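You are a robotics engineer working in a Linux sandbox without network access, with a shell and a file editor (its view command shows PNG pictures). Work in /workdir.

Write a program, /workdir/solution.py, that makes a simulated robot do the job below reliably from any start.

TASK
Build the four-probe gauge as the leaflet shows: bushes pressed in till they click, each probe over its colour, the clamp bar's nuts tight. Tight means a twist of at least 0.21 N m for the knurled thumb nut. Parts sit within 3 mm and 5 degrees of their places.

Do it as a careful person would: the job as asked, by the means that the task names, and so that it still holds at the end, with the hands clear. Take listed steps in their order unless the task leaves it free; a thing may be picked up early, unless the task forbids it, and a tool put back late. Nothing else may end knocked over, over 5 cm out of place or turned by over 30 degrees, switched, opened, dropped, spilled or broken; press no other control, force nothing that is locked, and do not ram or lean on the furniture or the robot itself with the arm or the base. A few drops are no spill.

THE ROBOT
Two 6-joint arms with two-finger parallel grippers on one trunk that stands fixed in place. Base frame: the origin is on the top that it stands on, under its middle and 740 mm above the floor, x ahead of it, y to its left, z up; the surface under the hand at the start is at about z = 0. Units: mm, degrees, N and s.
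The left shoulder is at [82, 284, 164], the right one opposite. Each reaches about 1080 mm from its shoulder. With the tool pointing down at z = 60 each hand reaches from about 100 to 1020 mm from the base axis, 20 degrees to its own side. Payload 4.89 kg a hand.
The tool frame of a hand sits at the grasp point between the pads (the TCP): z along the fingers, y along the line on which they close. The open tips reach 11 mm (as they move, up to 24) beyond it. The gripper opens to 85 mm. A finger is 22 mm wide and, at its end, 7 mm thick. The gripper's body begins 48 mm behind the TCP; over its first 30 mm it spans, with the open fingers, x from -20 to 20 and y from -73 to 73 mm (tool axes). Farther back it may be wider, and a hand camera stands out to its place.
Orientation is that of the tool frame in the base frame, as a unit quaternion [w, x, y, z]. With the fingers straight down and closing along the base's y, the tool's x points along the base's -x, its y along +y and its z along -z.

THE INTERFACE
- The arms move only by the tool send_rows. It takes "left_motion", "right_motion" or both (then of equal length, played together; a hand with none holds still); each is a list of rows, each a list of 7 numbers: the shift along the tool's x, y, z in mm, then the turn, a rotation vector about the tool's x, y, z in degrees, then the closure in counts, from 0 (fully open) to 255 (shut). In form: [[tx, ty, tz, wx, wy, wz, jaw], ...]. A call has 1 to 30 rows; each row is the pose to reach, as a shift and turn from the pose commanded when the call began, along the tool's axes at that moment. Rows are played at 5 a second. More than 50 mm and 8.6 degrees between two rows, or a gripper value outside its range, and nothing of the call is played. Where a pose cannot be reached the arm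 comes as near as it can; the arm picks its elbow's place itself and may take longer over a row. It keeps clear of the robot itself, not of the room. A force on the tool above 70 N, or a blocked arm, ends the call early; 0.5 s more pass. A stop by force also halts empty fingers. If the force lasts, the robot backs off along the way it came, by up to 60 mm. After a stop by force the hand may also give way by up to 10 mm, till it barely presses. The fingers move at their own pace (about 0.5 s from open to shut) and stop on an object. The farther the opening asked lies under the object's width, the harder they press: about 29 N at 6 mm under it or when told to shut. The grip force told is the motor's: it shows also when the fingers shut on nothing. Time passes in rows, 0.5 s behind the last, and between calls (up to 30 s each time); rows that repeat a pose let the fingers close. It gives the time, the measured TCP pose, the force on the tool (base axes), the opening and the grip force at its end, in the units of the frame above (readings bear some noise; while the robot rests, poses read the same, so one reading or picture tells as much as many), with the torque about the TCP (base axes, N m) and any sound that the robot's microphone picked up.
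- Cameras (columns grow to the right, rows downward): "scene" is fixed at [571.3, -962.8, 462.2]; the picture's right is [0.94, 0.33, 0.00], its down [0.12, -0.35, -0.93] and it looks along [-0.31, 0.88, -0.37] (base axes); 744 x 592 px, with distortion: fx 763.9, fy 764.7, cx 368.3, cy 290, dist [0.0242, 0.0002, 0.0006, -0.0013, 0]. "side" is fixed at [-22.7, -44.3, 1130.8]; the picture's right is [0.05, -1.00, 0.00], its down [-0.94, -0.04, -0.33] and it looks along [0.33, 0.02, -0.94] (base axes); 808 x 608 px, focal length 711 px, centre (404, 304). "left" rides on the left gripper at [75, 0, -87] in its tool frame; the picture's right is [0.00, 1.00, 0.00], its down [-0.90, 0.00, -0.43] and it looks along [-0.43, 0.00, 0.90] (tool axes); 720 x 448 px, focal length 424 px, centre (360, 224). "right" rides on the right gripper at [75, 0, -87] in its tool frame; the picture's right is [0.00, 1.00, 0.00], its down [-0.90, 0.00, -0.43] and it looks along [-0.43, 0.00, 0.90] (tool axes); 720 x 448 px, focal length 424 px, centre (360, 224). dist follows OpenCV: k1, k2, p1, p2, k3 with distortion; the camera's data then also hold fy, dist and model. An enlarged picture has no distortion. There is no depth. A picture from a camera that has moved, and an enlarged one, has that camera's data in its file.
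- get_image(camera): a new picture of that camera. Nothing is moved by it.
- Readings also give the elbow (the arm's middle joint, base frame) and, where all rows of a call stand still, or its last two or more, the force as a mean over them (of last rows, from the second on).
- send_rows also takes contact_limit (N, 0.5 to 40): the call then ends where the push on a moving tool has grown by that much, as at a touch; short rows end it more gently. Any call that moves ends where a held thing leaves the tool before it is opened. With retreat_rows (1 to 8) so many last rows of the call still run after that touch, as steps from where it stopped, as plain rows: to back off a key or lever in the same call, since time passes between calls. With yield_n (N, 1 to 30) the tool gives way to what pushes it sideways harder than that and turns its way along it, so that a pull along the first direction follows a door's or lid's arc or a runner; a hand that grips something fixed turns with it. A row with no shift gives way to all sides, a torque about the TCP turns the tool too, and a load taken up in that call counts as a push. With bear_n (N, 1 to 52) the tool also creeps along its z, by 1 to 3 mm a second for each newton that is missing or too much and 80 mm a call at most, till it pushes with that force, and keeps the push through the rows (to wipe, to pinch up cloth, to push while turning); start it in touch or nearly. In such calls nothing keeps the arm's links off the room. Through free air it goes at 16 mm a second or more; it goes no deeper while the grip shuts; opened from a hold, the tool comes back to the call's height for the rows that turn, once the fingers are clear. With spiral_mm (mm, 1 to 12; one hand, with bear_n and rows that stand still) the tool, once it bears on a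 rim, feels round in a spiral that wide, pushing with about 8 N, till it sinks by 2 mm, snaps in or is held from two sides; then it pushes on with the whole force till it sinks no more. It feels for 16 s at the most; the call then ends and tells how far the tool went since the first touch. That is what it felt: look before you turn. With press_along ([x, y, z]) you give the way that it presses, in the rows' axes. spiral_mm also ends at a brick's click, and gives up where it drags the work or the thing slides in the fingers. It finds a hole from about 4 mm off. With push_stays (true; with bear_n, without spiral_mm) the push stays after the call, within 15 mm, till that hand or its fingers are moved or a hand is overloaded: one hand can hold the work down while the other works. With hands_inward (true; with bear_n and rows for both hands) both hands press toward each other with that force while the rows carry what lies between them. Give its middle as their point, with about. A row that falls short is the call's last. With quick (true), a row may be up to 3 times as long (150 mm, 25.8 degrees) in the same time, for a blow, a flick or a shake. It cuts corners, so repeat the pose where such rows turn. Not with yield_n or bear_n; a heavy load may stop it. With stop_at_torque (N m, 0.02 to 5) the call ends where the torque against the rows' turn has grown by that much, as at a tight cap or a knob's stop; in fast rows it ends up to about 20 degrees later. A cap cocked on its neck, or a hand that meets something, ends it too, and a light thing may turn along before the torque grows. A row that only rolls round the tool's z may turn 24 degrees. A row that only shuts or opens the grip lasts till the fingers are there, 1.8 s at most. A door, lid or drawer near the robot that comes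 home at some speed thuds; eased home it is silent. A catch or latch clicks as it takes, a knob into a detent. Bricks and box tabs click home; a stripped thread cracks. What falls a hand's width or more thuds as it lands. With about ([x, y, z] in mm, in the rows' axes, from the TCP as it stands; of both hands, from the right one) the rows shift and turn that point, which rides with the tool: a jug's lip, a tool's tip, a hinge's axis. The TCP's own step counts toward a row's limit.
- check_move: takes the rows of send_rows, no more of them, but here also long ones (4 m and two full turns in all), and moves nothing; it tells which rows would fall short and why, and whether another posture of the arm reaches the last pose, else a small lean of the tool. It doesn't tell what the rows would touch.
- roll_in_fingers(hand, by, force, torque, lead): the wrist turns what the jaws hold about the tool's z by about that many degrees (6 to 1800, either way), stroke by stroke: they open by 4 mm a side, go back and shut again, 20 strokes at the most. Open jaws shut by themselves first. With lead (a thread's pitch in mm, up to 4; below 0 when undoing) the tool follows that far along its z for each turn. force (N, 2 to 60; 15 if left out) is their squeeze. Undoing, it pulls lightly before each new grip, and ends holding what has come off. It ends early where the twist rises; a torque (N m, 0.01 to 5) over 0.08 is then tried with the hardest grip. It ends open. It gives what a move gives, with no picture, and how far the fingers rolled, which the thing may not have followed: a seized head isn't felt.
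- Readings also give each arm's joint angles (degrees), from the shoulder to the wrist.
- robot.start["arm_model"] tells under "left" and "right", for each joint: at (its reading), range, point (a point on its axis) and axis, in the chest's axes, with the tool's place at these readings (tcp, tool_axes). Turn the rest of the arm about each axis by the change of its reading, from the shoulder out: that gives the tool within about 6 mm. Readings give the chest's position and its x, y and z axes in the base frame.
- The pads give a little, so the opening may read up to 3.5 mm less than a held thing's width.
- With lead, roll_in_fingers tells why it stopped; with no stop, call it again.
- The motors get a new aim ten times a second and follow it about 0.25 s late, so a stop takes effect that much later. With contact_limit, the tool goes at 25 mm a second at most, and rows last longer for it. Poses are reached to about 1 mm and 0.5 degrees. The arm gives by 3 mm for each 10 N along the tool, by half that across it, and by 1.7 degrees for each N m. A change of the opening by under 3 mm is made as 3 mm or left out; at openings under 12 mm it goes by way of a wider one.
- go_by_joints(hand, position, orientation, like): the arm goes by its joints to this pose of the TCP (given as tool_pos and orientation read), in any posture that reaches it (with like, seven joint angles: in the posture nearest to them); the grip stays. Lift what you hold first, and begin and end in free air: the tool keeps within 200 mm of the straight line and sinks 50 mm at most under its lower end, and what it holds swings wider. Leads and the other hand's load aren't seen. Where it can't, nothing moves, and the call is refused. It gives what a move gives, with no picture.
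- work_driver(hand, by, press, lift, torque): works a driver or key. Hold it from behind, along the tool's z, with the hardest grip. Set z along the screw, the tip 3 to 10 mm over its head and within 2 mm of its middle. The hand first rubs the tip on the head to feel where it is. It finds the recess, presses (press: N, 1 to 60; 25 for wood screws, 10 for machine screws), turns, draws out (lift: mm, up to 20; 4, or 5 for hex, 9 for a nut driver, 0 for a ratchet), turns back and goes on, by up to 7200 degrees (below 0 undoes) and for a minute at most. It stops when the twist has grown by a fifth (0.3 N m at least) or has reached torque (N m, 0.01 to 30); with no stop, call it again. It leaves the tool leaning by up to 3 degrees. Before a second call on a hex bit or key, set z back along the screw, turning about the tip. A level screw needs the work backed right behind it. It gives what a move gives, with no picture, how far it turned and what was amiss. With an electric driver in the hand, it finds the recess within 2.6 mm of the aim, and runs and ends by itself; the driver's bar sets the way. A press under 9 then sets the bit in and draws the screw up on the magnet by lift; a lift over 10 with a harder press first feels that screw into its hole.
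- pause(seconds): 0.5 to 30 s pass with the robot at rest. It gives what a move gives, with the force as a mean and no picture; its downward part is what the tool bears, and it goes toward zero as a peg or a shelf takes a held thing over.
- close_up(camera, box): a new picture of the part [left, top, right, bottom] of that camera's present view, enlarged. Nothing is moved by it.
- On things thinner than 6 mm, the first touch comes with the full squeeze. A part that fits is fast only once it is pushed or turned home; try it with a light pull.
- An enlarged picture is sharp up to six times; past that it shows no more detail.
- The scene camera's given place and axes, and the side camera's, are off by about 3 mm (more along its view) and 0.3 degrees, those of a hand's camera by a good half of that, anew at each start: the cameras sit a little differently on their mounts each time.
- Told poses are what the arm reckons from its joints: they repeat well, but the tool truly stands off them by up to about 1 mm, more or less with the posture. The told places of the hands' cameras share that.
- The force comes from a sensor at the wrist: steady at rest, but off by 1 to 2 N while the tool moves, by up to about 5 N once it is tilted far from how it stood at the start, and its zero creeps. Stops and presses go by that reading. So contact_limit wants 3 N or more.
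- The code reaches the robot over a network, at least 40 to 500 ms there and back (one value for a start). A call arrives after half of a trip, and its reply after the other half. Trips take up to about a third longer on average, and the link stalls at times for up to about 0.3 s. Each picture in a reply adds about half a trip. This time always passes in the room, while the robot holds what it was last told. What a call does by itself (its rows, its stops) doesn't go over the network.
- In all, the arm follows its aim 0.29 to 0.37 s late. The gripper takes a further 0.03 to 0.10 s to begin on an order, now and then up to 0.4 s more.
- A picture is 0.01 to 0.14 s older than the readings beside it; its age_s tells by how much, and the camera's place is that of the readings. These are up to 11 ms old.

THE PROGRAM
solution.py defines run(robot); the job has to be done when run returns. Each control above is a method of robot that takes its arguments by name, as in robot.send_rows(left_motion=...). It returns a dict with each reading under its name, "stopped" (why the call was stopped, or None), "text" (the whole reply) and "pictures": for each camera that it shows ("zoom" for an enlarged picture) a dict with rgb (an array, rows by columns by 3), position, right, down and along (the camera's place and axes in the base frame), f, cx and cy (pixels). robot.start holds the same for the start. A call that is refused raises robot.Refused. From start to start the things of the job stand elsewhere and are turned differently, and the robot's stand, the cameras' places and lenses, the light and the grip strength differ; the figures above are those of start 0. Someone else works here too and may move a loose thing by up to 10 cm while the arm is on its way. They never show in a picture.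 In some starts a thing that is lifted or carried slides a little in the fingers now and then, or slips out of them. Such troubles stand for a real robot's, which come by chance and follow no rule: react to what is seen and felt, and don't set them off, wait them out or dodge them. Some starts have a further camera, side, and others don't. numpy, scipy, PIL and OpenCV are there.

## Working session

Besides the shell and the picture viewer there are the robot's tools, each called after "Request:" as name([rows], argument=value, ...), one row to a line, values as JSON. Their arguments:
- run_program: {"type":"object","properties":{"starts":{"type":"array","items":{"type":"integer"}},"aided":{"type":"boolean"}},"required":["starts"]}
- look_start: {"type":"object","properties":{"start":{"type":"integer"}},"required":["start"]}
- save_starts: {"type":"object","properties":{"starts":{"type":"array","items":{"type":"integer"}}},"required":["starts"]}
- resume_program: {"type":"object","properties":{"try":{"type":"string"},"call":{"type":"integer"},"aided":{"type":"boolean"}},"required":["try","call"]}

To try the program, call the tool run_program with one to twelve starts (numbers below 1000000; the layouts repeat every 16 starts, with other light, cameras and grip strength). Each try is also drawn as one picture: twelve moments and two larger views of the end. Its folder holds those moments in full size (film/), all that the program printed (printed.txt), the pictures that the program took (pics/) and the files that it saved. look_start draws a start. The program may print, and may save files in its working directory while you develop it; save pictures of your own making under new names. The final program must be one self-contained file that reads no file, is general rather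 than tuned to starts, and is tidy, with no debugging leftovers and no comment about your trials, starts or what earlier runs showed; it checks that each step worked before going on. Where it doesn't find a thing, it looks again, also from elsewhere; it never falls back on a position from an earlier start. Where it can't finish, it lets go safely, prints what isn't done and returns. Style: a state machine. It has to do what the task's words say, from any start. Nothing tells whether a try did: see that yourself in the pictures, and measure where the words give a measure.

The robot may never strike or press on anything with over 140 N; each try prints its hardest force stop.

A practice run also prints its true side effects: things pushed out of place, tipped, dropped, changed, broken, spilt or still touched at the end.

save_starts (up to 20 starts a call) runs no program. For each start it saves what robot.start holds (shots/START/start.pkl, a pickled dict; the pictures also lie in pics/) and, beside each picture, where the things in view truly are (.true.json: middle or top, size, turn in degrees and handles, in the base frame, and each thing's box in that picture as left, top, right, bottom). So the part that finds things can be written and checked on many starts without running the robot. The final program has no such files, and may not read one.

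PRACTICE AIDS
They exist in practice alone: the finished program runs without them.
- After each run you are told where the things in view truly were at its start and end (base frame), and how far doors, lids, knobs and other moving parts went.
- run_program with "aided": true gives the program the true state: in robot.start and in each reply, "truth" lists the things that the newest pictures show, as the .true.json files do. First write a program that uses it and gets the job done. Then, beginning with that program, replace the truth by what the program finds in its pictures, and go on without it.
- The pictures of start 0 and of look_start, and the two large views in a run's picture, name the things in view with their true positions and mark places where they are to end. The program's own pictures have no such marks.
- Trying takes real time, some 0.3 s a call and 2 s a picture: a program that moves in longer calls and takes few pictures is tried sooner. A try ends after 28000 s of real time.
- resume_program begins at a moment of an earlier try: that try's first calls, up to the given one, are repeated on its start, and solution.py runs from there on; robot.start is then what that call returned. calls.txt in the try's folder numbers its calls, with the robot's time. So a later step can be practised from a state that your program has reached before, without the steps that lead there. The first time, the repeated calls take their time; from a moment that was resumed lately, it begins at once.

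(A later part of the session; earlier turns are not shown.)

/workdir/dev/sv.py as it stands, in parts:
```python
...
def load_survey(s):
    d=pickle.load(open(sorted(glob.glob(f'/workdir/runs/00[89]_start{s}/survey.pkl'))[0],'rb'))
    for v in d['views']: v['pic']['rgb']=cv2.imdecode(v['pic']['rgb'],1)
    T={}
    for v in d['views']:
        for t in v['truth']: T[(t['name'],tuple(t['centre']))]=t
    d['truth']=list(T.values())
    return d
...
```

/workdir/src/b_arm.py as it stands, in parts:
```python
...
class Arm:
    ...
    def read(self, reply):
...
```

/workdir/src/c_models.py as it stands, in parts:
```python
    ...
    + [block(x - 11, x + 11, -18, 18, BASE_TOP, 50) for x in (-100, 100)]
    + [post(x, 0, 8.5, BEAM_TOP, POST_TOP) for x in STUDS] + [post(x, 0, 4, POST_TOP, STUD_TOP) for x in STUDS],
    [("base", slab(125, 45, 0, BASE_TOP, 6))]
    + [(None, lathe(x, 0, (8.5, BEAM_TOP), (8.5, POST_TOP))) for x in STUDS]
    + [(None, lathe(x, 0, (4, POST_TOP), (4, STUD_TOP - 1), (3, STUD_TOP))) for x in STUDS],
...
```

```bash
cd /workdir; cat src/d_vision.py
```

```text
# --------------------------------------------------------------------------------------------
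# Seeing
# --------------------------------------------------------------------------------------------

# Hue from and to, least and most saturation, once the table is taken for white.
COLOURS = {"brass": (22, 62, 0.26, 1), "yellow": (44.5, 60, 0.45, 1), "red": (-18, 14, 0.33, 1),
           "green": (115, 151, 0.3, 1), "blue": (212, 236, 0.57, 1), "base": (205, 236, 0.29, 0.62),
           "board": (200, 240, 0.085, 0.27), "blue paint": (205, 240, 0.33, 1)}
WORK_AREA = np.array([(70.0, -600.0), (600.0, 500.0)])


def ramp(values, middle, width):
    return np.clip((values - middle) / width + 0.5, 0, 1)


def look_up(image, pixels):
    """The image's values between its pixels."""
    flat = pixels.reshape(-1, pixels.shape[-2], 2).astype(np.float32)
    values = cv2.remap(image, flat, None, cv2.INTER_LINEAR, borderMode=cv2.BORDER_REPLICATE)
    return values.reshape(pixels.shape[:-1] + image.shape[2:])


class View:
    """One picture of a hand's camera, with the parts of the robot that stood in its way."""

    def __init__(self, picture, arm, blinds):
        self.rgb = cv2.GaussianBlur(np.asarray(picture["rgb"], np.float32), (0, 0), 0.7)
        self.told = shift(*picture["position"])
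        self.told[:3, :3] = np.column_stack([picture[key] for key in ("right", "down", "along")])
        self.focal, self.centre = picture["f"], np.array([picture["cx"], picture["cy"]]) - 0.5
        self.size = np.array(self.rgb.shape[1::-1])
        self.arm, self.blinds, self.maps = arm, blinds, {}

    @property
    def camera(self):
        return self.told @ self.arm.mount_error

    @property
    def eye(self):
        return self.camera[:3, 3]

    def project(self, points):
        """Pixels of points, and the size of a pixel at each."""
        camera = self.camera
        local = (points - camera[:3, 3]) @ camera[:3, :3]
        grain = np.maximum(local[..., 2], 1e-3) / self.focal
        return local[..., :2] / grain[..., None] + self.centre, grain

    def rays(self, pixels):
        """Ways from the eye through pixels, each 1 mm deep."""
        level = (pixels - self.centre) / self.focal
        return np.concatenate([level, np.ones_like(level[..., :1])], -1) @ self.camera[:3, :3].T

    def within(self, pixels, margin=2):
        return np.all((pixels > margin) & (pixels < self.size - 1 - margin), -1)

    def shows(self, points, solids=()):
        seen = self.within(self.project(points)[0])
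        seen[seen] = ~hidden(self.blinds, self.eye, points[seen], 1.0)
        seen[seen] = ~hidden(solids, self.eye, points[seen], -0.6)
        return seen

    def table_grain(self):
        """The size of a pixel on the table, in the middle of the picture."""
        return self.eye[2] / max(-self.rays(self.size / 2.0)[2], 0.6) / self.focal

    def darkness(self, width):
        """How much darker each pixel is than what lies round dark spots of up to that width."""
        value, scale = self.rgb.max(2), min(1.0, 20 * self.table_grain() / width)
        small = cv2.resize(value, None, fx=scale, fy=scale, interpolation=cv2.INTER_AREA)
        span = int(width * scale / self.table_grain()) | 1
        around = cv2.morphologyEx(small, cv2.MORPH_CLOSE, np.ones((span, span), np.uint8))
        return 1 - value / (cv2.resize(around, value.shape[::-1]) + 1)

    def colour(self, name):
        """How much each pixel is of that colour, from 0 to 1."""
        if name not in self.maps:
            hue, saturation, _ = cv2.split(cv2.cvtColor(self.rgb / self.arm.white, cv2.COLOR_RGB2HSV))
            if name == "line":
                share = ramp(self.darkness(7), 0.2, 0.3)
            elif name == "dark":
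                share = ramp(self.darkness(55), 0.27, 0.2)
            elif name == "black":
                share = ramp(self.darkness(42), 0.25, 0.2) * (1 - ramp(saturation, 0.13, 0.1))
            else:
                low, high, least, most = COLOURS[name]
                off = np.abs((hue - (low + high) / 2 + 180) % 360 - 180)
                share = (1 - ramp(off, (high - low) / 2, 4)) * ramp(saturation, least, min(0.16, least))
                share *= (1 - ramp(saturation, most, 0.06) * (most < 1)) * ramp(self.rgb.max(2), 20, 16)
            self.maps[name] = share.astype(np.float32)
        return self.maps[name]


def table_white(views):
    """The colour of the bare table, which fills most of the bright part of the views."""
    pixels = np.concatenate([view.rgb[::4, ::4].reshape(-1, 3) for view in views])
    brightness = pixels.mean(1)
    return np.median(pixels[brightness > np.percentile(brightness, 60)], 0).astype(np.float32)


def outline(view, points, spacing):
    """Spots along the outline of a convex piece, with the way that the outline runs there."""
    pixels, grain = view.project(points)
    if grain.min() * view.focal < 20:
        return np.zeros((0, 3)), np.zeros((0, 3))
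    order = cv2.convexHull(pixels.astype(np.float32), clockwise=False, returnPoints=False)[:, 0]
    order = np.r_[order, order[0]]
    way = np.r_[0, np.cumsum(np.linalg.norm(np.diff(pixels[order], axis=0), axis=1))] * grain.mean()
    marks = np.arange(0, way[-1], spacing)
    corners = points[order]
    spots = np.column_stack([np.interp(marks, way, corners[:, k]) for k in range(3)])
    return spots, unit(np.diff(corners, axis=0))[np.searchsorted(way, marks, "right") - 1]


def contours(view, thing, solids):
    """The visible spots of a thing's outlines and edges: (colour, spots, tangents) in its frame."""
    shape, pose, found = thing.shape, thing.pose, []
    is_part = isinstance(shape, Part)
    for colour, points in shape.bodies:
        spots, tangents = outline(view, carry(pose, points), 1.5 if is_part else 4.0)
        if is_part:
            free = ~hidden(thing.solids, view.eye, spots + 90 * unit(spots - view.eye), -0.7)
            spots, tangents = spots[free], tangents[free]
        found.append((colour, spots, tangents))
    if shape.edges:
        edges = [carry(pose, edge) for edge in shape.edges]
        found.append((None, np.vstack([(edge[1:] + edge[:-1]) / 2 for edge in edges]),
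                      np.vstack([unit(np.diff(edge, axis=0)) for edge in edges])))
    seen = view.shows(np.vstack([spots for _, spots, _ in found]), list(solids) + thing.solids)
    seen = np.split(seen, np.cumsum([len(spots) for _, spots, _ in found]))
    return [(colour, carry(inverse(pose), spots[keep]), tangents[keep] @ pose[:3, :3])
            for (colour, spots, tangents), keep in zip(found, seen) if keep.any()]


def match_edges(view, colour, spots, tangents, reach):
    """Looks for an edge across the contour at each spot.

    Gives how far off each lies, how clear it is (0 to 1), the direction in space in which that
    distance counts, and the size of a pixel there.
    """
    pixels, grain = view.project(spots)
    along = unit(view.project(spots + 0.1 * tangents)[0] - pixels)
    across = np.column_stack([along[:, 1], -along[:, 0]])
    stride = np.maximum(0.7, reach / grain / 7)
    steps = np.arange(-9, 10)
    line = pixels[:, None] + (stride[:, None] * steps)[..., None] * across[:, None]
    beside = (np.maximum(1.0, 0.4 / grain)[:, None] * along)[:, None]
    lines = np.stack([line - beside, line, line + beside])
    rgb = look_up(view.rgb, lines).mean(0)
    change = np.linalg.norm(rgb[:, 2:] - rgb[:, :-2], axis=-1)
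    strength = change / (np.linalg.norm(rgb[:, 2:] + rgb[:, :-2], axis=-1) / 2 + 60) / 0.12
    if colour is not None:
        share = look_up(view.colour(colour), lines).mean(0)
        share = np.pad(share, ((0, 0), (1, 1)), "edge")
        fall = np.clip(share[:, :-4] - share[:, 4:], 0, 1)
        change, strength = change * (fall + 0.06), strength * (fall + 0.15)
    best = 1 + np.argmax((change * np.exp(-(steps[1:-1] / 8.0) ** 2))[:, 1:-1], axis=1)
    rows = np.arange(len(best))
    before, peak, after = (change[rows, best + k] for k in (-1, 0, 1))
    between = np.clip(0.5 * (before - after) / np.minimum(before - 2 * peak + after, -1e-6), -0.5, 0.5)
    clear = np.minimum(strength[rows, best], 1) * (peak >= np.maximum(before, after))
    camera = view.camera[:3, :3]
    slant = np.sum(across * (pixels - view.centre), 1) / view.focal
    normals = np.column_stack([across, -slant]) @ camera.T
    return (best - 8 + between) * stride * grain, clear, normals, grain


def fit(thing, views, solids, doubt, reaches, play=0.4, mount_doubt=None):
    """Moves a thing till its contours lie on the edges in the views; gives how well they do.

    doubt tells how far it may be off along and about its own axes. Each view may be off by play.
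    With mount_doubt the camera's seat on its hand is corrected as well.
    """
    views = list(views)
    doubt = np.r_[doubt, np.zeros(6) if mount_doubt is None else mount_doubt, [play] * 3 * len(views)]
    total, agreement = np.zeros(len(doubt)), 0.0
    for reach in reaches:
        seen = [contours(view, thing, solids) for view in views]
        for _ in range(3):
            normal, wish, scores = np.eye(len(doubt)), -total.copy(), []
            for index, (view, groups) in enumerate(zip(views, seen)):
                own = slice(12 + 3 * index, 15 + 3 * index)
                pose, camera = shift(*total[own] * play) @ thing.pose, view.camera
                count = sum(len(spots) for _, spots, _ in groups)
                for colour, local, tangents in groups:
                    spots = carry(pose, local)
                    off, clear, normals, grain = match_edges(view, colour, spots, tangents @ pose[:3, :3].T, reach)
                    slopes = np.zeros((len(off), len(doubt)))
                    for first, frame, sign in ((0, pose, 1), (6, camera, -1)):
                        levers = np.radians(np.cross(spots - frame[:3, 3], normals))
                        slopes[:, first:first + 6] = sign * np.hstack([normals @ frame[:3, :3], levers @ frame[:3, :3]])
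                    slopes[:, own] = normals
                    slopes *= doubt
                    noise = 0.12 + 0.4 * grain
                    weight = clear / (1 + (off / (reach / 4 + noise)) ** 2) ** 2 / noise ** 2 * min(0.3, 40 / count)
                    normal += slopes.T @ (slopes * weight[:, None])
                    wish += slopes.T @ (off * weight)
                    scores.append(clear * (np.abs(off) < 0.35 + 0.8 * grain))
            step = np.linalg.solve(normal, wish)
            total += step
            step *= doubt
            thing.pose = thing.pose @ shift(*step[:3]) @ turn(step[3:6])
            if mount_doubt is not None:
                views[0].arm.mount_error = views[0].arm.mount_error @ shift(*step[6:9]) @ turn(step[9:12])
            scores = np.concatenate(scores + [np.zeros(8)])
            agreement = scores.mean()
    return agreement


ON_TABLE = (5, 5, 1, 0, 0, 3)
LOOSE = (5, 5, 5, 20, 20, 0)


def find_fixture(shape, views, solids=(), area=WORK_AREA):
    """Searches the table for a large thing; gives it and how well it fits the views."""
    cell = 4.0
    xs, ys = (np.arange(low, high, cell) for low, high in area.T)
    span = int(max(np.abs(patch[1:]).max() for _, _, patches in shape.marks for patch in patches) * 1.3 / cell)
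    layers = []
    for colour, z, patches in shape.marks:
        points = np.stack(np.meshgrid(xs, ys, [z]), -1)[:, :, 0].astype(float)
        summed, count = np.zeros(points.shape[:2], np.float32), np.full(points.shape[:2], 0.2, np.float32)
        for view in views:
            seen = view.shows(points, solids)
            summed += seen * look_up(cv2.blur(view.colour(colour), (3, 3)), view.project(points)[0])
            count += seen
        stencil = np.zeros((2 * span + 1, 2 * span + 1), np.float32)
        marks = cell * np.arange(-span, span + 1)
        for weight, x0, x1, y0, y1 in patches:
            stencil += weight * np.outer(ramp(marks, y0, cell) - ramp(marks, y1, cell),
                                         ramp(marks, x0, cell) - ramp(marks, x1, cell))
        layers.append((summed / count, stencil))
    guesses = []
    for yaw in np.arange(0, 360, 2.0):
        spin = cv2.getRotationMatrix2D((span, span), -yaw, 1)
        score = sum(cv2.filter2D(layer, -1, cv2.warpAffine(stencil, spin, stencil.shape),
                                 borderType=cv2.BORDER_CONSTANT) for layer, stencil in layers)
        row, column = np.unravel_index(score.argmax(), score.shape)
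        guesses.append((score.max(), xs[column], ys[row], yaw))
    best = max(guesses)
    reverse = max(guess for guess in guesses if abs((guess[3] - best[3]) % 360 - 180) < 5)
    results = []
    for score, x, y, yaw in (best, reverse):
        if score >= 0.8 * best[0]:
            thing = Thing(shape, standing(x, y, yaw, 20.0 * (shape is BAR)))
            results.append((fit(thing, views, solids, ON_TABLE, (6, 3, 1.5), 0.8), thing))
    agreement, thing = max(results, key=lambda result: result[0], default=(0.0, None))
    return thing, agreement


def spot_parts(shape, views, fixtures, known, most):
    """Places where the views agree on a spot of the part's colour and size, the best first."""
    size, responses, places = 2.0 * shape.sections[0][0], [], []
    for view in views:
        share, span = view.colour(shape.colour), size / view.table_grain()
        inner, outer = (cv2.blur(share, (int(k * span) | 1,) * 2) for k in (0.75, 2.2))
        response = inner - (outer * 2.2 ** 2 - inner * 0.75 ** 2) / (2.2 ** 2 - 0.75 ** 2)
        responses.append(response)
        peaks = (response > 0.25) & (response >= cv2.dilate(response, np.ones((int(span / 2) | 1,) * 2, np.uint8)))
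        pixels = np.unique(np.argwhere(peaks)[:, ::-1] // 2 * 2, axis=0).astype(float)
        rays = view.rays(pixels)[:, None]
        heights = np.arange(8.0, 150.0, 3.0)[:, None]
        places.append((view.eye + rays * (heights - view.eye[2]) / np.minimum(rays[..., 2:], -0.05)).reshape(-1, 3))
    places = np.vstack(places)
    places = places[np.all((places[:, :2] > WORK_AREA[0]) & (places[:, :2] < WORK_AREA[1]), 1)]
    if not len(places):
        return []
    reach = max(-shape.tip, shape.top) + 8
    gap = clearance(fixtures + known, places[:, None], enough=reach + 1)
    places = places[(gap > 3.5) & (np.minimum(gap, places[:, 2]) < reach)]
    if not len(places):
        return []
    seen = np.array([view.shows(places, fixtures + known) for view in views])
    votes = seen * np.array([look_up(response, view.project(places[None])[0])[0]
                             for view, response in zip(views, responses)])
    found = []
    while len(found) < most:
        scores = votes.sum(0) / (seen.sum(0) + 1.0)
        if scores.max() < 0.2:
            break
        found.append(places[scores.argmax()])
        for k, view in enumerate(views):
            way = unit(found[-1] - view.eye)
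            votes[k, np.linalg.norm(np.cross(places - found[-1], way), axis=1) < 0.8 * size] = 0
    return found


class Silhouettes:
    """Tells how well a part's coloured pieces would cover that colour round a place."""

    def __init__(self, shape, views, solids, place):
        self.pieces = [points[::2] for colour, points in shape.bodies if colour]
        self.windows = []
        steps = np.arange(-30.0, 30.0, 0.5)
        grid = np.stack(np.meshgrid(steps, steps), -1)
        for view in views:
            middle, grain = view.project(place)
            pixels = middle + grid / grain
            front = view.eye + view.rays(pixels) * (grain * view.focal - 4)
            gain = (2 * look_up(view.colour(shape.colour), pixels) - 0.9) * view.shows(front, solids)
            self.windows.append((view, middle, grain, gain))

    def score(self, pose):
        gained = area = 0.0
        for view, middle, grain, gain in self.windows:
            mask = np.zeros(gain.shape, np.uint8)
            for points in self.pieces:
                corners = ((view.project(carry(pose, points))[0] - middle) * grain + 30) * 2
                cv2.fillConvexPoly(mask, cv2.convexHull((corners * 8).astype(np.int32)), 1, shift=3)
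            gained += gain[mask > 0].sum() / 4
            area += (np.count_nonzero(gain) > 0.2 * gain.size)
        return gained / max(area, 1)


def shaft_score(thing, views, solids):
    """How much the pictures change across a probe's shaft rather than along it."""
    spots = carry(thing.pose, np.linspace((0, 0, -13), (0, 0, thing.shape.tip + 7), 12))
    scores = [0.0]
    for view in views:
        across = unit(np.cross(thing.axis, spots[0] - view.eye))
        band = spots[:, None] + np.arange(-6.0, 6.1, 1.0)[:, None] * across
        seen = view.shows(spots, solids)
        if seen.sum() > 5:
            value = np.log(look_up(view.rgb, view.project(band[seen])[0]).mean(-1) + 30)
            profile = np.median(value, 0)
            scores.append(np.sort(np.abs(np.diff(profile)))[:-2].sum())
    return min(1.0, np.sum(scores) / max(len(scores) - 1, 1) / 0.6)


def fit_part(shape, views, solids, place):
    """Finds how the part near that place stands or lies; gives it and how well it fits."""
    views = [view for view in views if view.shows(place[None], solids)[0]]
    views = sorted(views, key=lambda view: view.project(place)[1])[:4]
    if not views:
        return None, 0.0
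    silhouettes = Silhouettes(shape, views, solids, place)
    middle = {"bush": -7.0}.get(shape.kind, 0.0)
    tilts = {"bush": (45, 76, 95, 135), "probe": (40, 70, 83, 95, 110), "nut": (20, 45, 90)}[shape.kind]
    axes = [Z, -Z] + [heading(azimuth, tilt) for tilt in tilts
                      for azimuth in np.arange(0, 360, 6 if shape.kind == "probe" else 20)]
    area = np.pi * shape.sections[0][0] ** 2 * (1.15 if shape.kind == "nut" else 1.4)
    guesses = []
    for axis in axes:
        thing = Thing(shape, pointing(place - middle * axis, axis))
        if carry(thing.pose, shape.skin)[:, 2].min() > -9:
            score = silhouettes.score(thing.pose) / area
            guesses.append((score + (0.5 * shaft_score(thing, views, solids) if shape.kind == "probe" else 0), thing))
    guesses.sort(key=lambda guess: -guess[0] - (guess[1].axis[2] ** 2 > 0.99))
    tried, results = [], []
    for _, thing in guesses:
        if len(tried) < 6 and all(angle_between(thing.axis, axis) > 28 for axis in tried):
            tried.append(thing.axis.copy())
            agreement = fit(thing, views, solids, LOOSE, (5, 2.5, 1.2), 0.6)
            sunk = -min(clearance(solids + [TABLE], carry(thing.pose, shape.skin)) + 3, 0)
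            results.append(((agreement + silhouettes.score(thing.pose) / area) / 2 - 0.03 * sunk, thing))
    score, thing = max(results, key=lambda result: result[0], default=(0.0, None))
    if thing and shape.kind == "nut" and thing.axis[2] < 0:
        thing.pose = thing.pose @ turn(Y, 180)
    return thing, score
```

```bash
cd /workdir; cat dev/exp_motion.py; cat dev/sv.py dev/lib.py dev/t2.py dev/t3.py
```

```text
import pickle, time
class View:
    def __init__(self, picture, arm, blinds):
        self.picture=picture
class Body:
    def __init__(self, robot):
        self.robot = robot
        self.arms = [Arm(name, robot.start) for name in ("left", "right")]
    def take(self, reply):
        for arm in self.arms: arm.read(reply)
        return reply
    def rows(self, arm, poses):
        counts = float(np.clip(255 * (1 - arm.jaw / FULL_OPENING), 0, 255))
        return {arm.name + "_motion": [[*map(float, np.concatenate(step_between(arm.commanded, pose))), counts] for pose in poses]}
    def play(self, arm, poses, **options):
        t=time.time()
        reply = self.take(self.robot.send_rows(**self.rows(arm, poses), **options))
        arm.commanded = arm.pose if reply["stopped"] else poses[-1]
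        a,b=step_between(poses[-1],arm.pose)
        pass
        return reply
    def glide(self, arm, poses, mm=42.0, degrees=7.5):
        poses = np.concatenate([[arm.commanded], poses])
        steps = [step_between(a, b) for a, b in zip(poses, poses[1:])]
        effort = np.r_[0, np.cumsum([max(np.linalg.norm(a) / mm, np.linalg.norm(b) / degrees, 1e-6) for a, b in steps])]
        calls = int(np.ceil(effort[-1] / 20))
        for call in range(calls):
            count = int(np.ceil(effort[-1] / calls)) + 2
            pace = np.minimum(1, np.minimum(np.arange(1, count + 1), np.arange(count, 0, -1)) / 3 + 0.17)
            rows = []
            for mark in (call + np.cumsum(pace) / pace.sum()) * effort[-1] / calls:
                k = min(np.searchsorted(effort, mark) - 1, len(steps) - 1)
                share = (mark - effort[k]) / (effort[k + 1] - effort[k])
                rows.append(poses[k] @ shift(*steps[k][0] * share) @ turn(steps[k][1], share))
            self.play(arm, rows + rows[-1:])
    def swing(self, arm, pose):
        q=arm.solve(pose); q0=arm.solve(arm.commanded)
        Q=np.linspace(q0,q,int(np.abs(q-q0).max()/2)+2)[1:]
        other=self.arms[arm is self.arms[0]]

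        self.glide(arm,arm.skeleton(Q)[0])

def run(robot):
    t0=time.time(); print('begin',time.strftime('%H:%M:%S'))
    b=Body(robot); L,R=b.arms; out=[]
    for a in b.arms:
        p=a.pose[:3,3]
        b.glide(a,line_between(a.commanded,shift(min(350,p[0]),p[1],min(p[2],300))@FINGERS_DOWN,20))
    b.swing(R,shift(340,-480,250)@FINGERS_DOWN)
    def shot(a,name):
        r=robot.get_image(camera=a.name); pic=r['pictures'][a.name]
        out.append(dict(name=name,arm=a.name,pic=pic,pose=a.pose,opening=a.opening,angles=[x.angles for x in b.arms],poses=[x.pose for x in b.arms],truth=r.get('truth')))
    for a,ys in ((L,(330,170,20)),(R,(-430,-270,-110))):
        for y in ys:
            b.swing(a,shift(365,y,250)@FINGERS_DOWN); shot(a,f'far{y}')
        for y in ys[::-1]:
            b.swing(a,shift(280,y,240)@FINGERS_DOWN@turn(Y,17)); shot(a,f'near{y}')
        b.swing(a,shift(340,480*a.side,250)@FINGERS_DOWN)
    for o in out: o['pic']=dict(o['pic'],rgb=cv2.imencode('.png',o['pic']['rgb'])[1])
    pickle.dump(dict(views=out,start={k:v for k,v in robot.start.items() if k!='pictures'}),open('survey.pkl','wb'))
    if TEST:
        for tgt in (shift(300,200,200)@FINGERS_DOWN, shift(181,277,40)@FINGERS_DOWN, shift(181,277,40)@FINGERS_DOWN@turn(Y,15), shift(230,334,40)@FINGERS_DOWN@turn(Y,10),shift(340,-400,250)@FINGERS_DOWN):
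            t=time.time(); r=robot.check_move(**b.rows(L,[shift(330,300,200)@FINGERS_DOWN,tgt])); print(r,time.time()-t)
        T=shift(330,200,200)@FINGERS_DOWN
        b.swing(L,T)
        for k in range(3):
            b.play(L,[L.commanded]*2)
        for k in range(4):
            e=T[:3,3]-L.pose[:3,3]; print('e',e); c=shift(*e)@L.commanded; b.play(L,[c,c])
        for d in (0.3,0.3,0.3,0.3,-0.3,-0.3,-0.3,-0.3,1,-1):
            p=L.pose[:3,3]; c=shift(d,d,0)@L.commanded; b.play(L,[c]); print(d,L.pose[:3,3]-p)
    print('end',time.strftime('%H:%M:%S'),time.time()-t0)
import pickle,glob,cv2,numpy as np
def load_survey(s):
    d=pickle.load(open(sorted(glob.glob(f'/workdir/runs/00[89]_start{s}/survey.pkl'))[0],'rb'))
    for v in d['views']: v['pic']['rgb']=cv2.imdecode(v['pic']['rgb'],1)
    T={}
    for v in d['views']:
        for t in v['truth']: T[(t['name'],tuple(t['centre']))]=t
    d['truth']=list(T.values())
    return d
def grid(ims,cols,scale=1.0):
    ims=[cv2.resize(i,None,fx=scale,fy=scale,interpolation=cv2.INTER_AREA) for i in ims]
    H=max(i.shape[0] for i in ims);W=max(i.shape[1] for i in ims); rows=(len(ims)+cols-1)//cols
    M=np.zeros((rows*H,cols*W,3),np.uint8)
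    for k,i in enumerate(ims): M[k//cols*H:k//cols*H+i.shape[0],k%cols*W:k%cols*W+i.shape[1]]=i
    return M
import time,sys
exec(open('/workdir/dev/sv.py').read())
for f in ('a_geometry','b_arm','c_models','d_vision'): exec(compile(open(f'/workdir/src/{f}.py').read(),f'/workdir/src/{f}.py','exec'))
np.set_printoptions(precision=2,suppress=True,linewidth=180)
def survey_views(s):
    d=load_survey(s); arms={h:Arm(h,d['start']) for h in('left','right')}; views=[]
    for v in d['views']:
        for a,q,p in zip(arms.values(),v['angles'],v['poses']): a.angles=q; a.pose=p
        a=arms[v['arm']]; o=arms['left' if a.name=='right' else 'right']
        views.append(View(v['pic'],a,[b.moved(a.pose) for b in hand_blinds(85)]+a.solids()[:3]+o.solids()+TRUNK))
    for a in arms.values(): a.white=table_white([v for v in views if v.arm is a])
    return views,d['truth'],arms
def draw(view,things,solids=(),scale=1,im=None,col=(0,255,0)):
    if im is None: im=cv2.resize(view.rgb[:,:,::-1].clip(0,255).astype(np.uint8),None,fx=scale,fy=scale,interpolation=cv2.INTER_CUBIC)
    for t in things:
        for c,sp,tg in contours(view,t,[s for o in things if o is not t for s in o.solids]+list(solids)):
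            for u,v in (view.project(carry(t.pose,sp))[0]+.5)*scale-.5:
                cv2.circle(im,(int(u*16),int(v*16)),10,col if c else (255,0,255),-1,cv2.LINE_AA,4)
    return im
def yaw_of(T): return np.degrees(np.arctan2(T[1,0],T[0,0]))
exec(open('/workdir/dev/lib.py').read())
for s in map(int,sys.argv[1:]):
    views,truth,arms=survey_views(s); T={t['name']:t for t in truth}; things=[]; out=f'{s:2d} '
    for name,shape in (('gauge frame',FRAME),('red clamp bar',BAR),('leaflet',LEAFLET),('bush board',BUSH_BOARD),('clamp bar board',BAR_BOARD)):
        t0=time.time(); th,q=find_fixture(shape,views,solids_of(things)); things.append(th); t=T[name]
        out+=f"| {name[-9:]} {th.at[:2]-t['centre'][:2]} z{th.at[2]:.1f} {(yaw_of(th.pose)-t['yaw']+180)%360-180:.1f} q{q:.2f} {time.time()-t0:.1f}s"
    print(out)
    cv2.imwrite(f'v/s{s}.png',grid([draw(v,things)[::-1,::-1] for v in views[1:5]+views[7:11]],2,1))
exec(open('/workdir/dev/lib.py').read())
st=pickle.load(open('shots/12/start.pkl','rb'))
def old_view(f,arm):
    d=pickle.load(open(f+'.pkl','rb')); d['rgb']=cv2.imread(f+'.png')[:,:,::-1].copy(); arm.read(d['read'])
    v=View(d,arm,[b.moved(arm.pose) for b in hand_blinds(arm.opening)]); v.tool=arm.pose; v.opening=arm.opening; v.extra=d['extra']; return v
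if __name__=='__main__':
  for h in('left','right'):
    a=Arm(h,st); V=[old_view(f'runs/006_start12/{h}_v{k}{z}',a) for k in range(9) for z in('','z')]
    a.white=table_white(V)
    print(h,[(np.round(v.eye).astype(int).tolist(),round(yaw_of(v.tool))) for v in V[::2]])
    for sel in (range(18),range(0,18,2),range(1,18,2),(0,2,4,6),(8,10,12),(0,6,14,16)):
        a.mount_error=np.eye(4); th=Thing(FRAME,standing(258,-31,-90))
        q=fit(th,[V[k] for k in sel],[],ON_TABLE,(6,3,1.5,1),0.35,(2,2,2.5,.2,.2,.2))
        print(' ',th.at,round(yaw_of(th.pose),2),round(q,2),*step_between(np.eye(4),a.mount_error))
    a.mount_error=np.eye(4); th=Thing(FRAME,standing(258,-31,-90)); fit(th,V,[],ON_TABLE,(6,3,1.5,1),0.35,(2,2,2.5,.2,.2,.2))
    for v in V:
        t=Thing(FRAME,th.pose.copy()); q=fit(t,[v],[],(2,2,2,0,0,1),(1.5,1),0.01); print('   ',t.at-th.at,round(yaw_of(t.pose)-yaw_of(th.pose),2),round(q,2),end=';')
    print()
    for k in range(4): pass
    cv2.imwrite(f'v/m{int(h=="right")}.png',grid([draw(V[k],[th])[::-1,::-1] for k in (2,3,8,9,14,15)],2,1))
```

```bash
cd /workdir; sed -i 's/post(x, 0, 8.5, BEAM_TOP, POST_TOP)/post(x, 0, 8, BEAM_TOP, POST_TOP)/; s/lathe(x, 0, (8.5, BEAM_TOP), (8.5, POST_TOP))/lathe(x, 0, (8, BEAM_TOP), (8, POST_TOP))/' src/c_models.py
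(python3 dev/t2.py 0 1 2 3 4 5 6 7 > /tmp/a.txt &  python3 dev/t2.py 8 9 10 11 12 13 14 15 > /tmp/b.txt; wait); cat /tmp/a.txt /tmp/b.txt; python3 - <<'E'
exec(open('/workdir/dev/sv.py').read())
d=load_survey(0)
for t in d['truth']: print(t)
E
```

```text
 0 | uge frame [0.81 0.05] z-0.4 179.8 q0.74 1.2s| clamp bar [ 1.69 -1.29] z18.3 0.2 q0.90 1.0s| leaflet [ 0.69 10.89] z3.8 -0.5 q0.74 1.8s| ush board [-2.09  0.96] z-0.3 0.1 q0.43 2.4s| bar board [ 1.14 -1.24] z-1.9 0.3 q0.64 1.3s
 1 | uge frame [-1.46 -2.38] z0.5 179.9 q0.76 1.2s| clamp bar [-1.05 -0.11] z17.2 0.2 q0.88 1.2s| leaflet [ 2.01 -1.68] z0.7 -0.4 q0.70 2.4s| ush board [-0.9  -2.98] z1.2 0.0 q0.64 2.4s| bar board [-1.58 -0.5 ] z-3.6 0.2 q0.61 1.2s
 2 | uge frame [-0.02  0.83] z0.5 180.0 q0.81 1.4s| clamp bar [-0.96 -0.41] z18.7 0.1 q0.91 0.9s| leaflet [ 2.57 -1.56] z1.4 -0.0 q0.94 1.9s| ush board [0.92 0.21] z-1.7 -0.4 q0.66 2.3s| bar board [-1.31 -0.17] z-1.4 0.1 q0.66 1.4s
 3 | uge frame [-1.5   2.45] z1.3 -0.2 q0.71 1.2s| clamp bar [-2.11  1.25] z21.1 179.6 q0.90 0.9s| leaflet [4.57 5.52] z-1.9 -0.1 q0.92 1.9s| ush board [-1.78  1.99] z0.4 -0.1 q0.61 2.5s| bar board [-2.14  0.71] z0.6 -0.4 q0.57 1.7s
 4 | uge frame [ 0.65 -1.25] z-1.1 179.9 q0.71 1.4s| clamp bar [ 1.94 -1.29] z18.3 0.7 q0.93 0.9s| leaflet [3.82 0.44] z0.5 0.3 q0.88 1.9s| ush board [0.43 1.04] z-0.4 -0.0 q0.63 3.5s| bar board [ 1.74 -2.31] z-2.7 0.7 q0.66 1.3s
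 5 | uge frame [-1.43  0.03] z0.0 0.5 q0.69 1.3s| clamp bar [0.08 1.22] z17.6 -179.5 q0.91 1.0s| leaflet [2.1  0.97] z0.6 0.1 q0.94 1.9s| ush board [-1.86 -0.74] z0.2 -0.3 q0.60 2.4s| bar board [-0.24  0.76] z-3.6 0.5 q0.64 1.2s
 6 | uge frame [-0.82  1.46] z-1.1 -179.9 q0.74 1.3s| clamp bar [1.69 0.53] z19.7 0.2 q0.86 1.1s| leaflet [-285.2  -245.86] z-0.0 174.9 q0.22 2.2s| ush board [-3.99  2.39] z-1.4 0.0 q0.61 3.2s| bar board [ -2.93 535.25] z-2.5 -179.9 q0.23 1.9s
 7 | uge frame [0.44 0.02] z-0.3 -179.9 q0.63 1.9s| clamp bar [ 0.63 -0.65] z19.0 0.0 q0.91 1.2s| leaflet [ 2.97 -0.18] z2.7 0.4 q0.94 1.9s| ush board [ 1.51 -0.33] z-3.0 -0.1 q0.56 3.1s| bar board [ 0.05 -0.88] z-1.0 -0.0 q0.56 1.2s
 8 | uge frame [0.17 0.15] z-1.2 0.4 q0.48 1.3s| clamp bar [ 2.93 -3.58] z15.2 0.0 q0.93 1.0s| leaflet [  2.12 -21.14] z0.0 0.3 q0.73 2.0s| ush board [0.08 2.08] z-1.0 -0.2 q0.62 2.3s| bar board [ 3.   -3.39] z-6.1 -0.0 q0.75 1.9s
 9 | uge frame [-0.14 -0.3 ] z0.0 0.1 q0.63 1.5s| clamp bar [-0.42 -1.58] z20.5 -179.9 q0.90 1.4s| leaflet [3.85 2.  ] z0.8 0.1 q0.85 2.8s| ush board [ 0.46 -0.37] z-1.4 -0.3 q0.59 3.4s| bar board [-0.67 -1.96] z0.6 0.0 q0.61 1.8s
10 | uge frame [ 0.16 -1.96] z-1.6 -179.7 q0.67 1.6s| clamp bar [ 2.17 -2.36] z16.7 0.6 q0.90 1.3s| leaflet [2.41 2.38] z1.9 0.0 q0.92 2.6s| ush board [-0.37 -0.59] z-2.7 -0.1 q0.54 2.5s| bar board [ 2.2  -3.63] z-3.2 0.5 q0.69 1.4s
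11 | uge frame [-2.84  0.83] z-0.2 -179.8 q0.76 1.3s| clamp bar [-2.34  1.23] z19.8 -179.6 q0.88 1.0s| leaflet [0.28 0.98] z0.5 0.4 q0.89 1.8s| ush board [-2.68  0.98] z-1.7 -0.2 q0.51 2.3s| bar board [-3.39  0.53] z-0.8 0.4 q0.67 1.3s
12 | uge frame [-1.31  1.16] z-0.7 179.9 q0.81 1.2s| clamp bar [-0.77  0.23] z18.3 -0.2 q0.91 1.5s| leaflet [1.2  0.97] z-0.0 -0.0 q0.94 2.7s| ush board [-1.16  1.56] z-2.9 -0.0 q0.67 3.3s| bar board [-1.2   0.69] z-2.1 -0.2 q0.64 1.3s
13 | uge frame [0.64 1.15] z0.4 -0.2 q0.71 1.2s| clamp bar [-0.59  1.26] z20.7 -0.3 q0.87 1.0s| leaflet [3.72 0.46] z1.8 -0.6 q0.96 1.9s| ush board [1.01 0.74] z-1.7 -0.0 q0.69 2.5s| bar board [-0.94 -0.01] z0.4 -0.3 q0.66 1.9s
14 | uge frame [-1.78  1.63] z-0.6 -179.9 q0.69 1.8s| clamp bar [-0.14  2.67] z18.9 -0.4 q0.87 1.4s| leaflet [1.51 1.26] z0.8 0.2 q0.94 2.4s| ush board [-2.33  1.08] z-1.9 -0.2 q0.57 2.3s| bar board [-0.29  2.26] z-1.0 -0.4 q0.60 1.2s
15 | uge frame [-1.   -2.18] z-0.3 -179.9 q0.66 1.6s| clamp bar [-0.94 -3.02] z18.3 -179.6 q0.90 0.9s| leaflet [0.7 0.4] z2.2 -0.1 q0.89 1.9s| ush board [-0.92 -1.69] z-0.3 -0.2 q0.60 2.4s| bar board [-0.72 -2.81] z-2.4 0.4 q0.66 1.8s
{'name': 'gauge frame', 'centre': [336.0, -85.0, 67.0], 'size': [250.0, 90.0, 134.0], 'yaw': 102.0, 'tilt': 0, 'foot_top_z': [0.0, 134.0]}
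{'name': 'red gauge probe', 'centre': [392.0, 128.0, 15.0], 'size': [18.0, 18.0, 62.0], 'yaw': 175.0, 'tilt': 83, 'foot_top_z': [-1.0, 31.0]}
{'name': 'yellow gauge probe', 'centre': [363.0, 251.0, 48.0], 'size': [18.0, 18.0, 80.0], 'yaw': -90.0, 'tilt': 0, 'foot_top_z': [8.0, 88.0]}
{'name': 'green gauge probe', 'centre': [246.0, 149.0, 15.0], 'size': [18.0, 18.0, 68.0], 'yaw': -170.0, 'tilt': 84, 'foot_top_z': [1.0, 29.0]}
{'name': 'blue gauge probe', 'centre': [363.0, 203.0, 45.0], 'size': [18.0, 18.0, 74.0], 'yaw': -90.0, 'tilt': 0, 'foot_top_z': [8.0, 82.0]}
{'name': 'red clamp bar', 'centre': [355.0, -374.0, 37.0], 'size': [232.0, 26.0, 34.0], 'yaw': -92.0, 'tilt': 0, 'foot_top_z': [20.0, 54.0]}
{'name': 'brass guide bush', 'centre': [328.0, 366.0, 10.0], 'size': [22.0, 22.0, 25.0], 'yaw': 13.0, 'tilt': 75, 'foot_top_z': [-8.0, 28.0]}
{'name': 'brass guide bush', 'centre': [305.0, 114.0, 21.0], 'size': [22.0, 22.0, 25.0], 'yaw': -112.0, 'tilt': 0, 'foot_top_z': [8.0, 33.0]}
{'name': 'brass guide bush', 'centre': [397.0, 171.0, 21.0], 'size': [22.0, 22.0, 25.0], 'yaw': 178.0, 'tilt': 0, 'foot_top_z': [8.0, 33.0]}
{'name': 'brass guide bush', 'centre': [356.0, 62.0, 13.0], 'size': [22.0, 22.0, 25.0], 'yaw': 140.0, 'tilt': 98, 'foot_top_z': [-3.0, 28.0]}
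{'name': 'knurled thumb nut', 'centre': [274.0, -445.0, 16.0], 'size': [28.0, 28.0, 15.0], 'yaw': 52.0, 'tilt': 0, 'foot_top_z': [8.0, 23.0]}
{'name': 'knurled thumb nut', 'centre': [245.0, -269.0, 16.0], 'size': [28.0, 28.0, 15.0], 'yaw': 57.0, 'tilt': 0, 'foot_top_z': [8.0, 23.0]}
{'name': 'clamp bar board', 'centre': [310.0, -373.0, 10.0], 'size': [250.0, 180.0, 20.0], 'yaw': -92.0, 'tilt': 0, 'foot_top_z': [0.0, 20.0]}
{'name': 'bush board', 'centre': [318.0, 179.0, 17.0], 'size': [210.0, 180.0, 34.0], 'yaw': -90.0, 'tilt': 0, 'foot_top_z': [0.0, 34.0]}
{'name': 'leaflet', 'centre': [545.0, -126.0, 133.0], 'size': [420.0, 193.0, 265.0], 'yaw': -83.0, 'tilt': 0, 'foot_top_z': [0.0, 265.0]}
{'name': 'white wiping cloth', 'centre': [254.0, -773.0, 18.0], 'corners': [[203.0, -687.0, 10.0], [224.0, -865.0, 16.0], [317.0, -854.0, 7.0], [290.0, -643.0, 1.0]], 'top_z': 55.0, 'own_corners': [[295.0, -857.0, 1.0], [218.0, -820.0, 1.0], [207.0, -773.0, 1.0], [290.0, -643.0, 1.0]], 'lies_open': 0.3}
```

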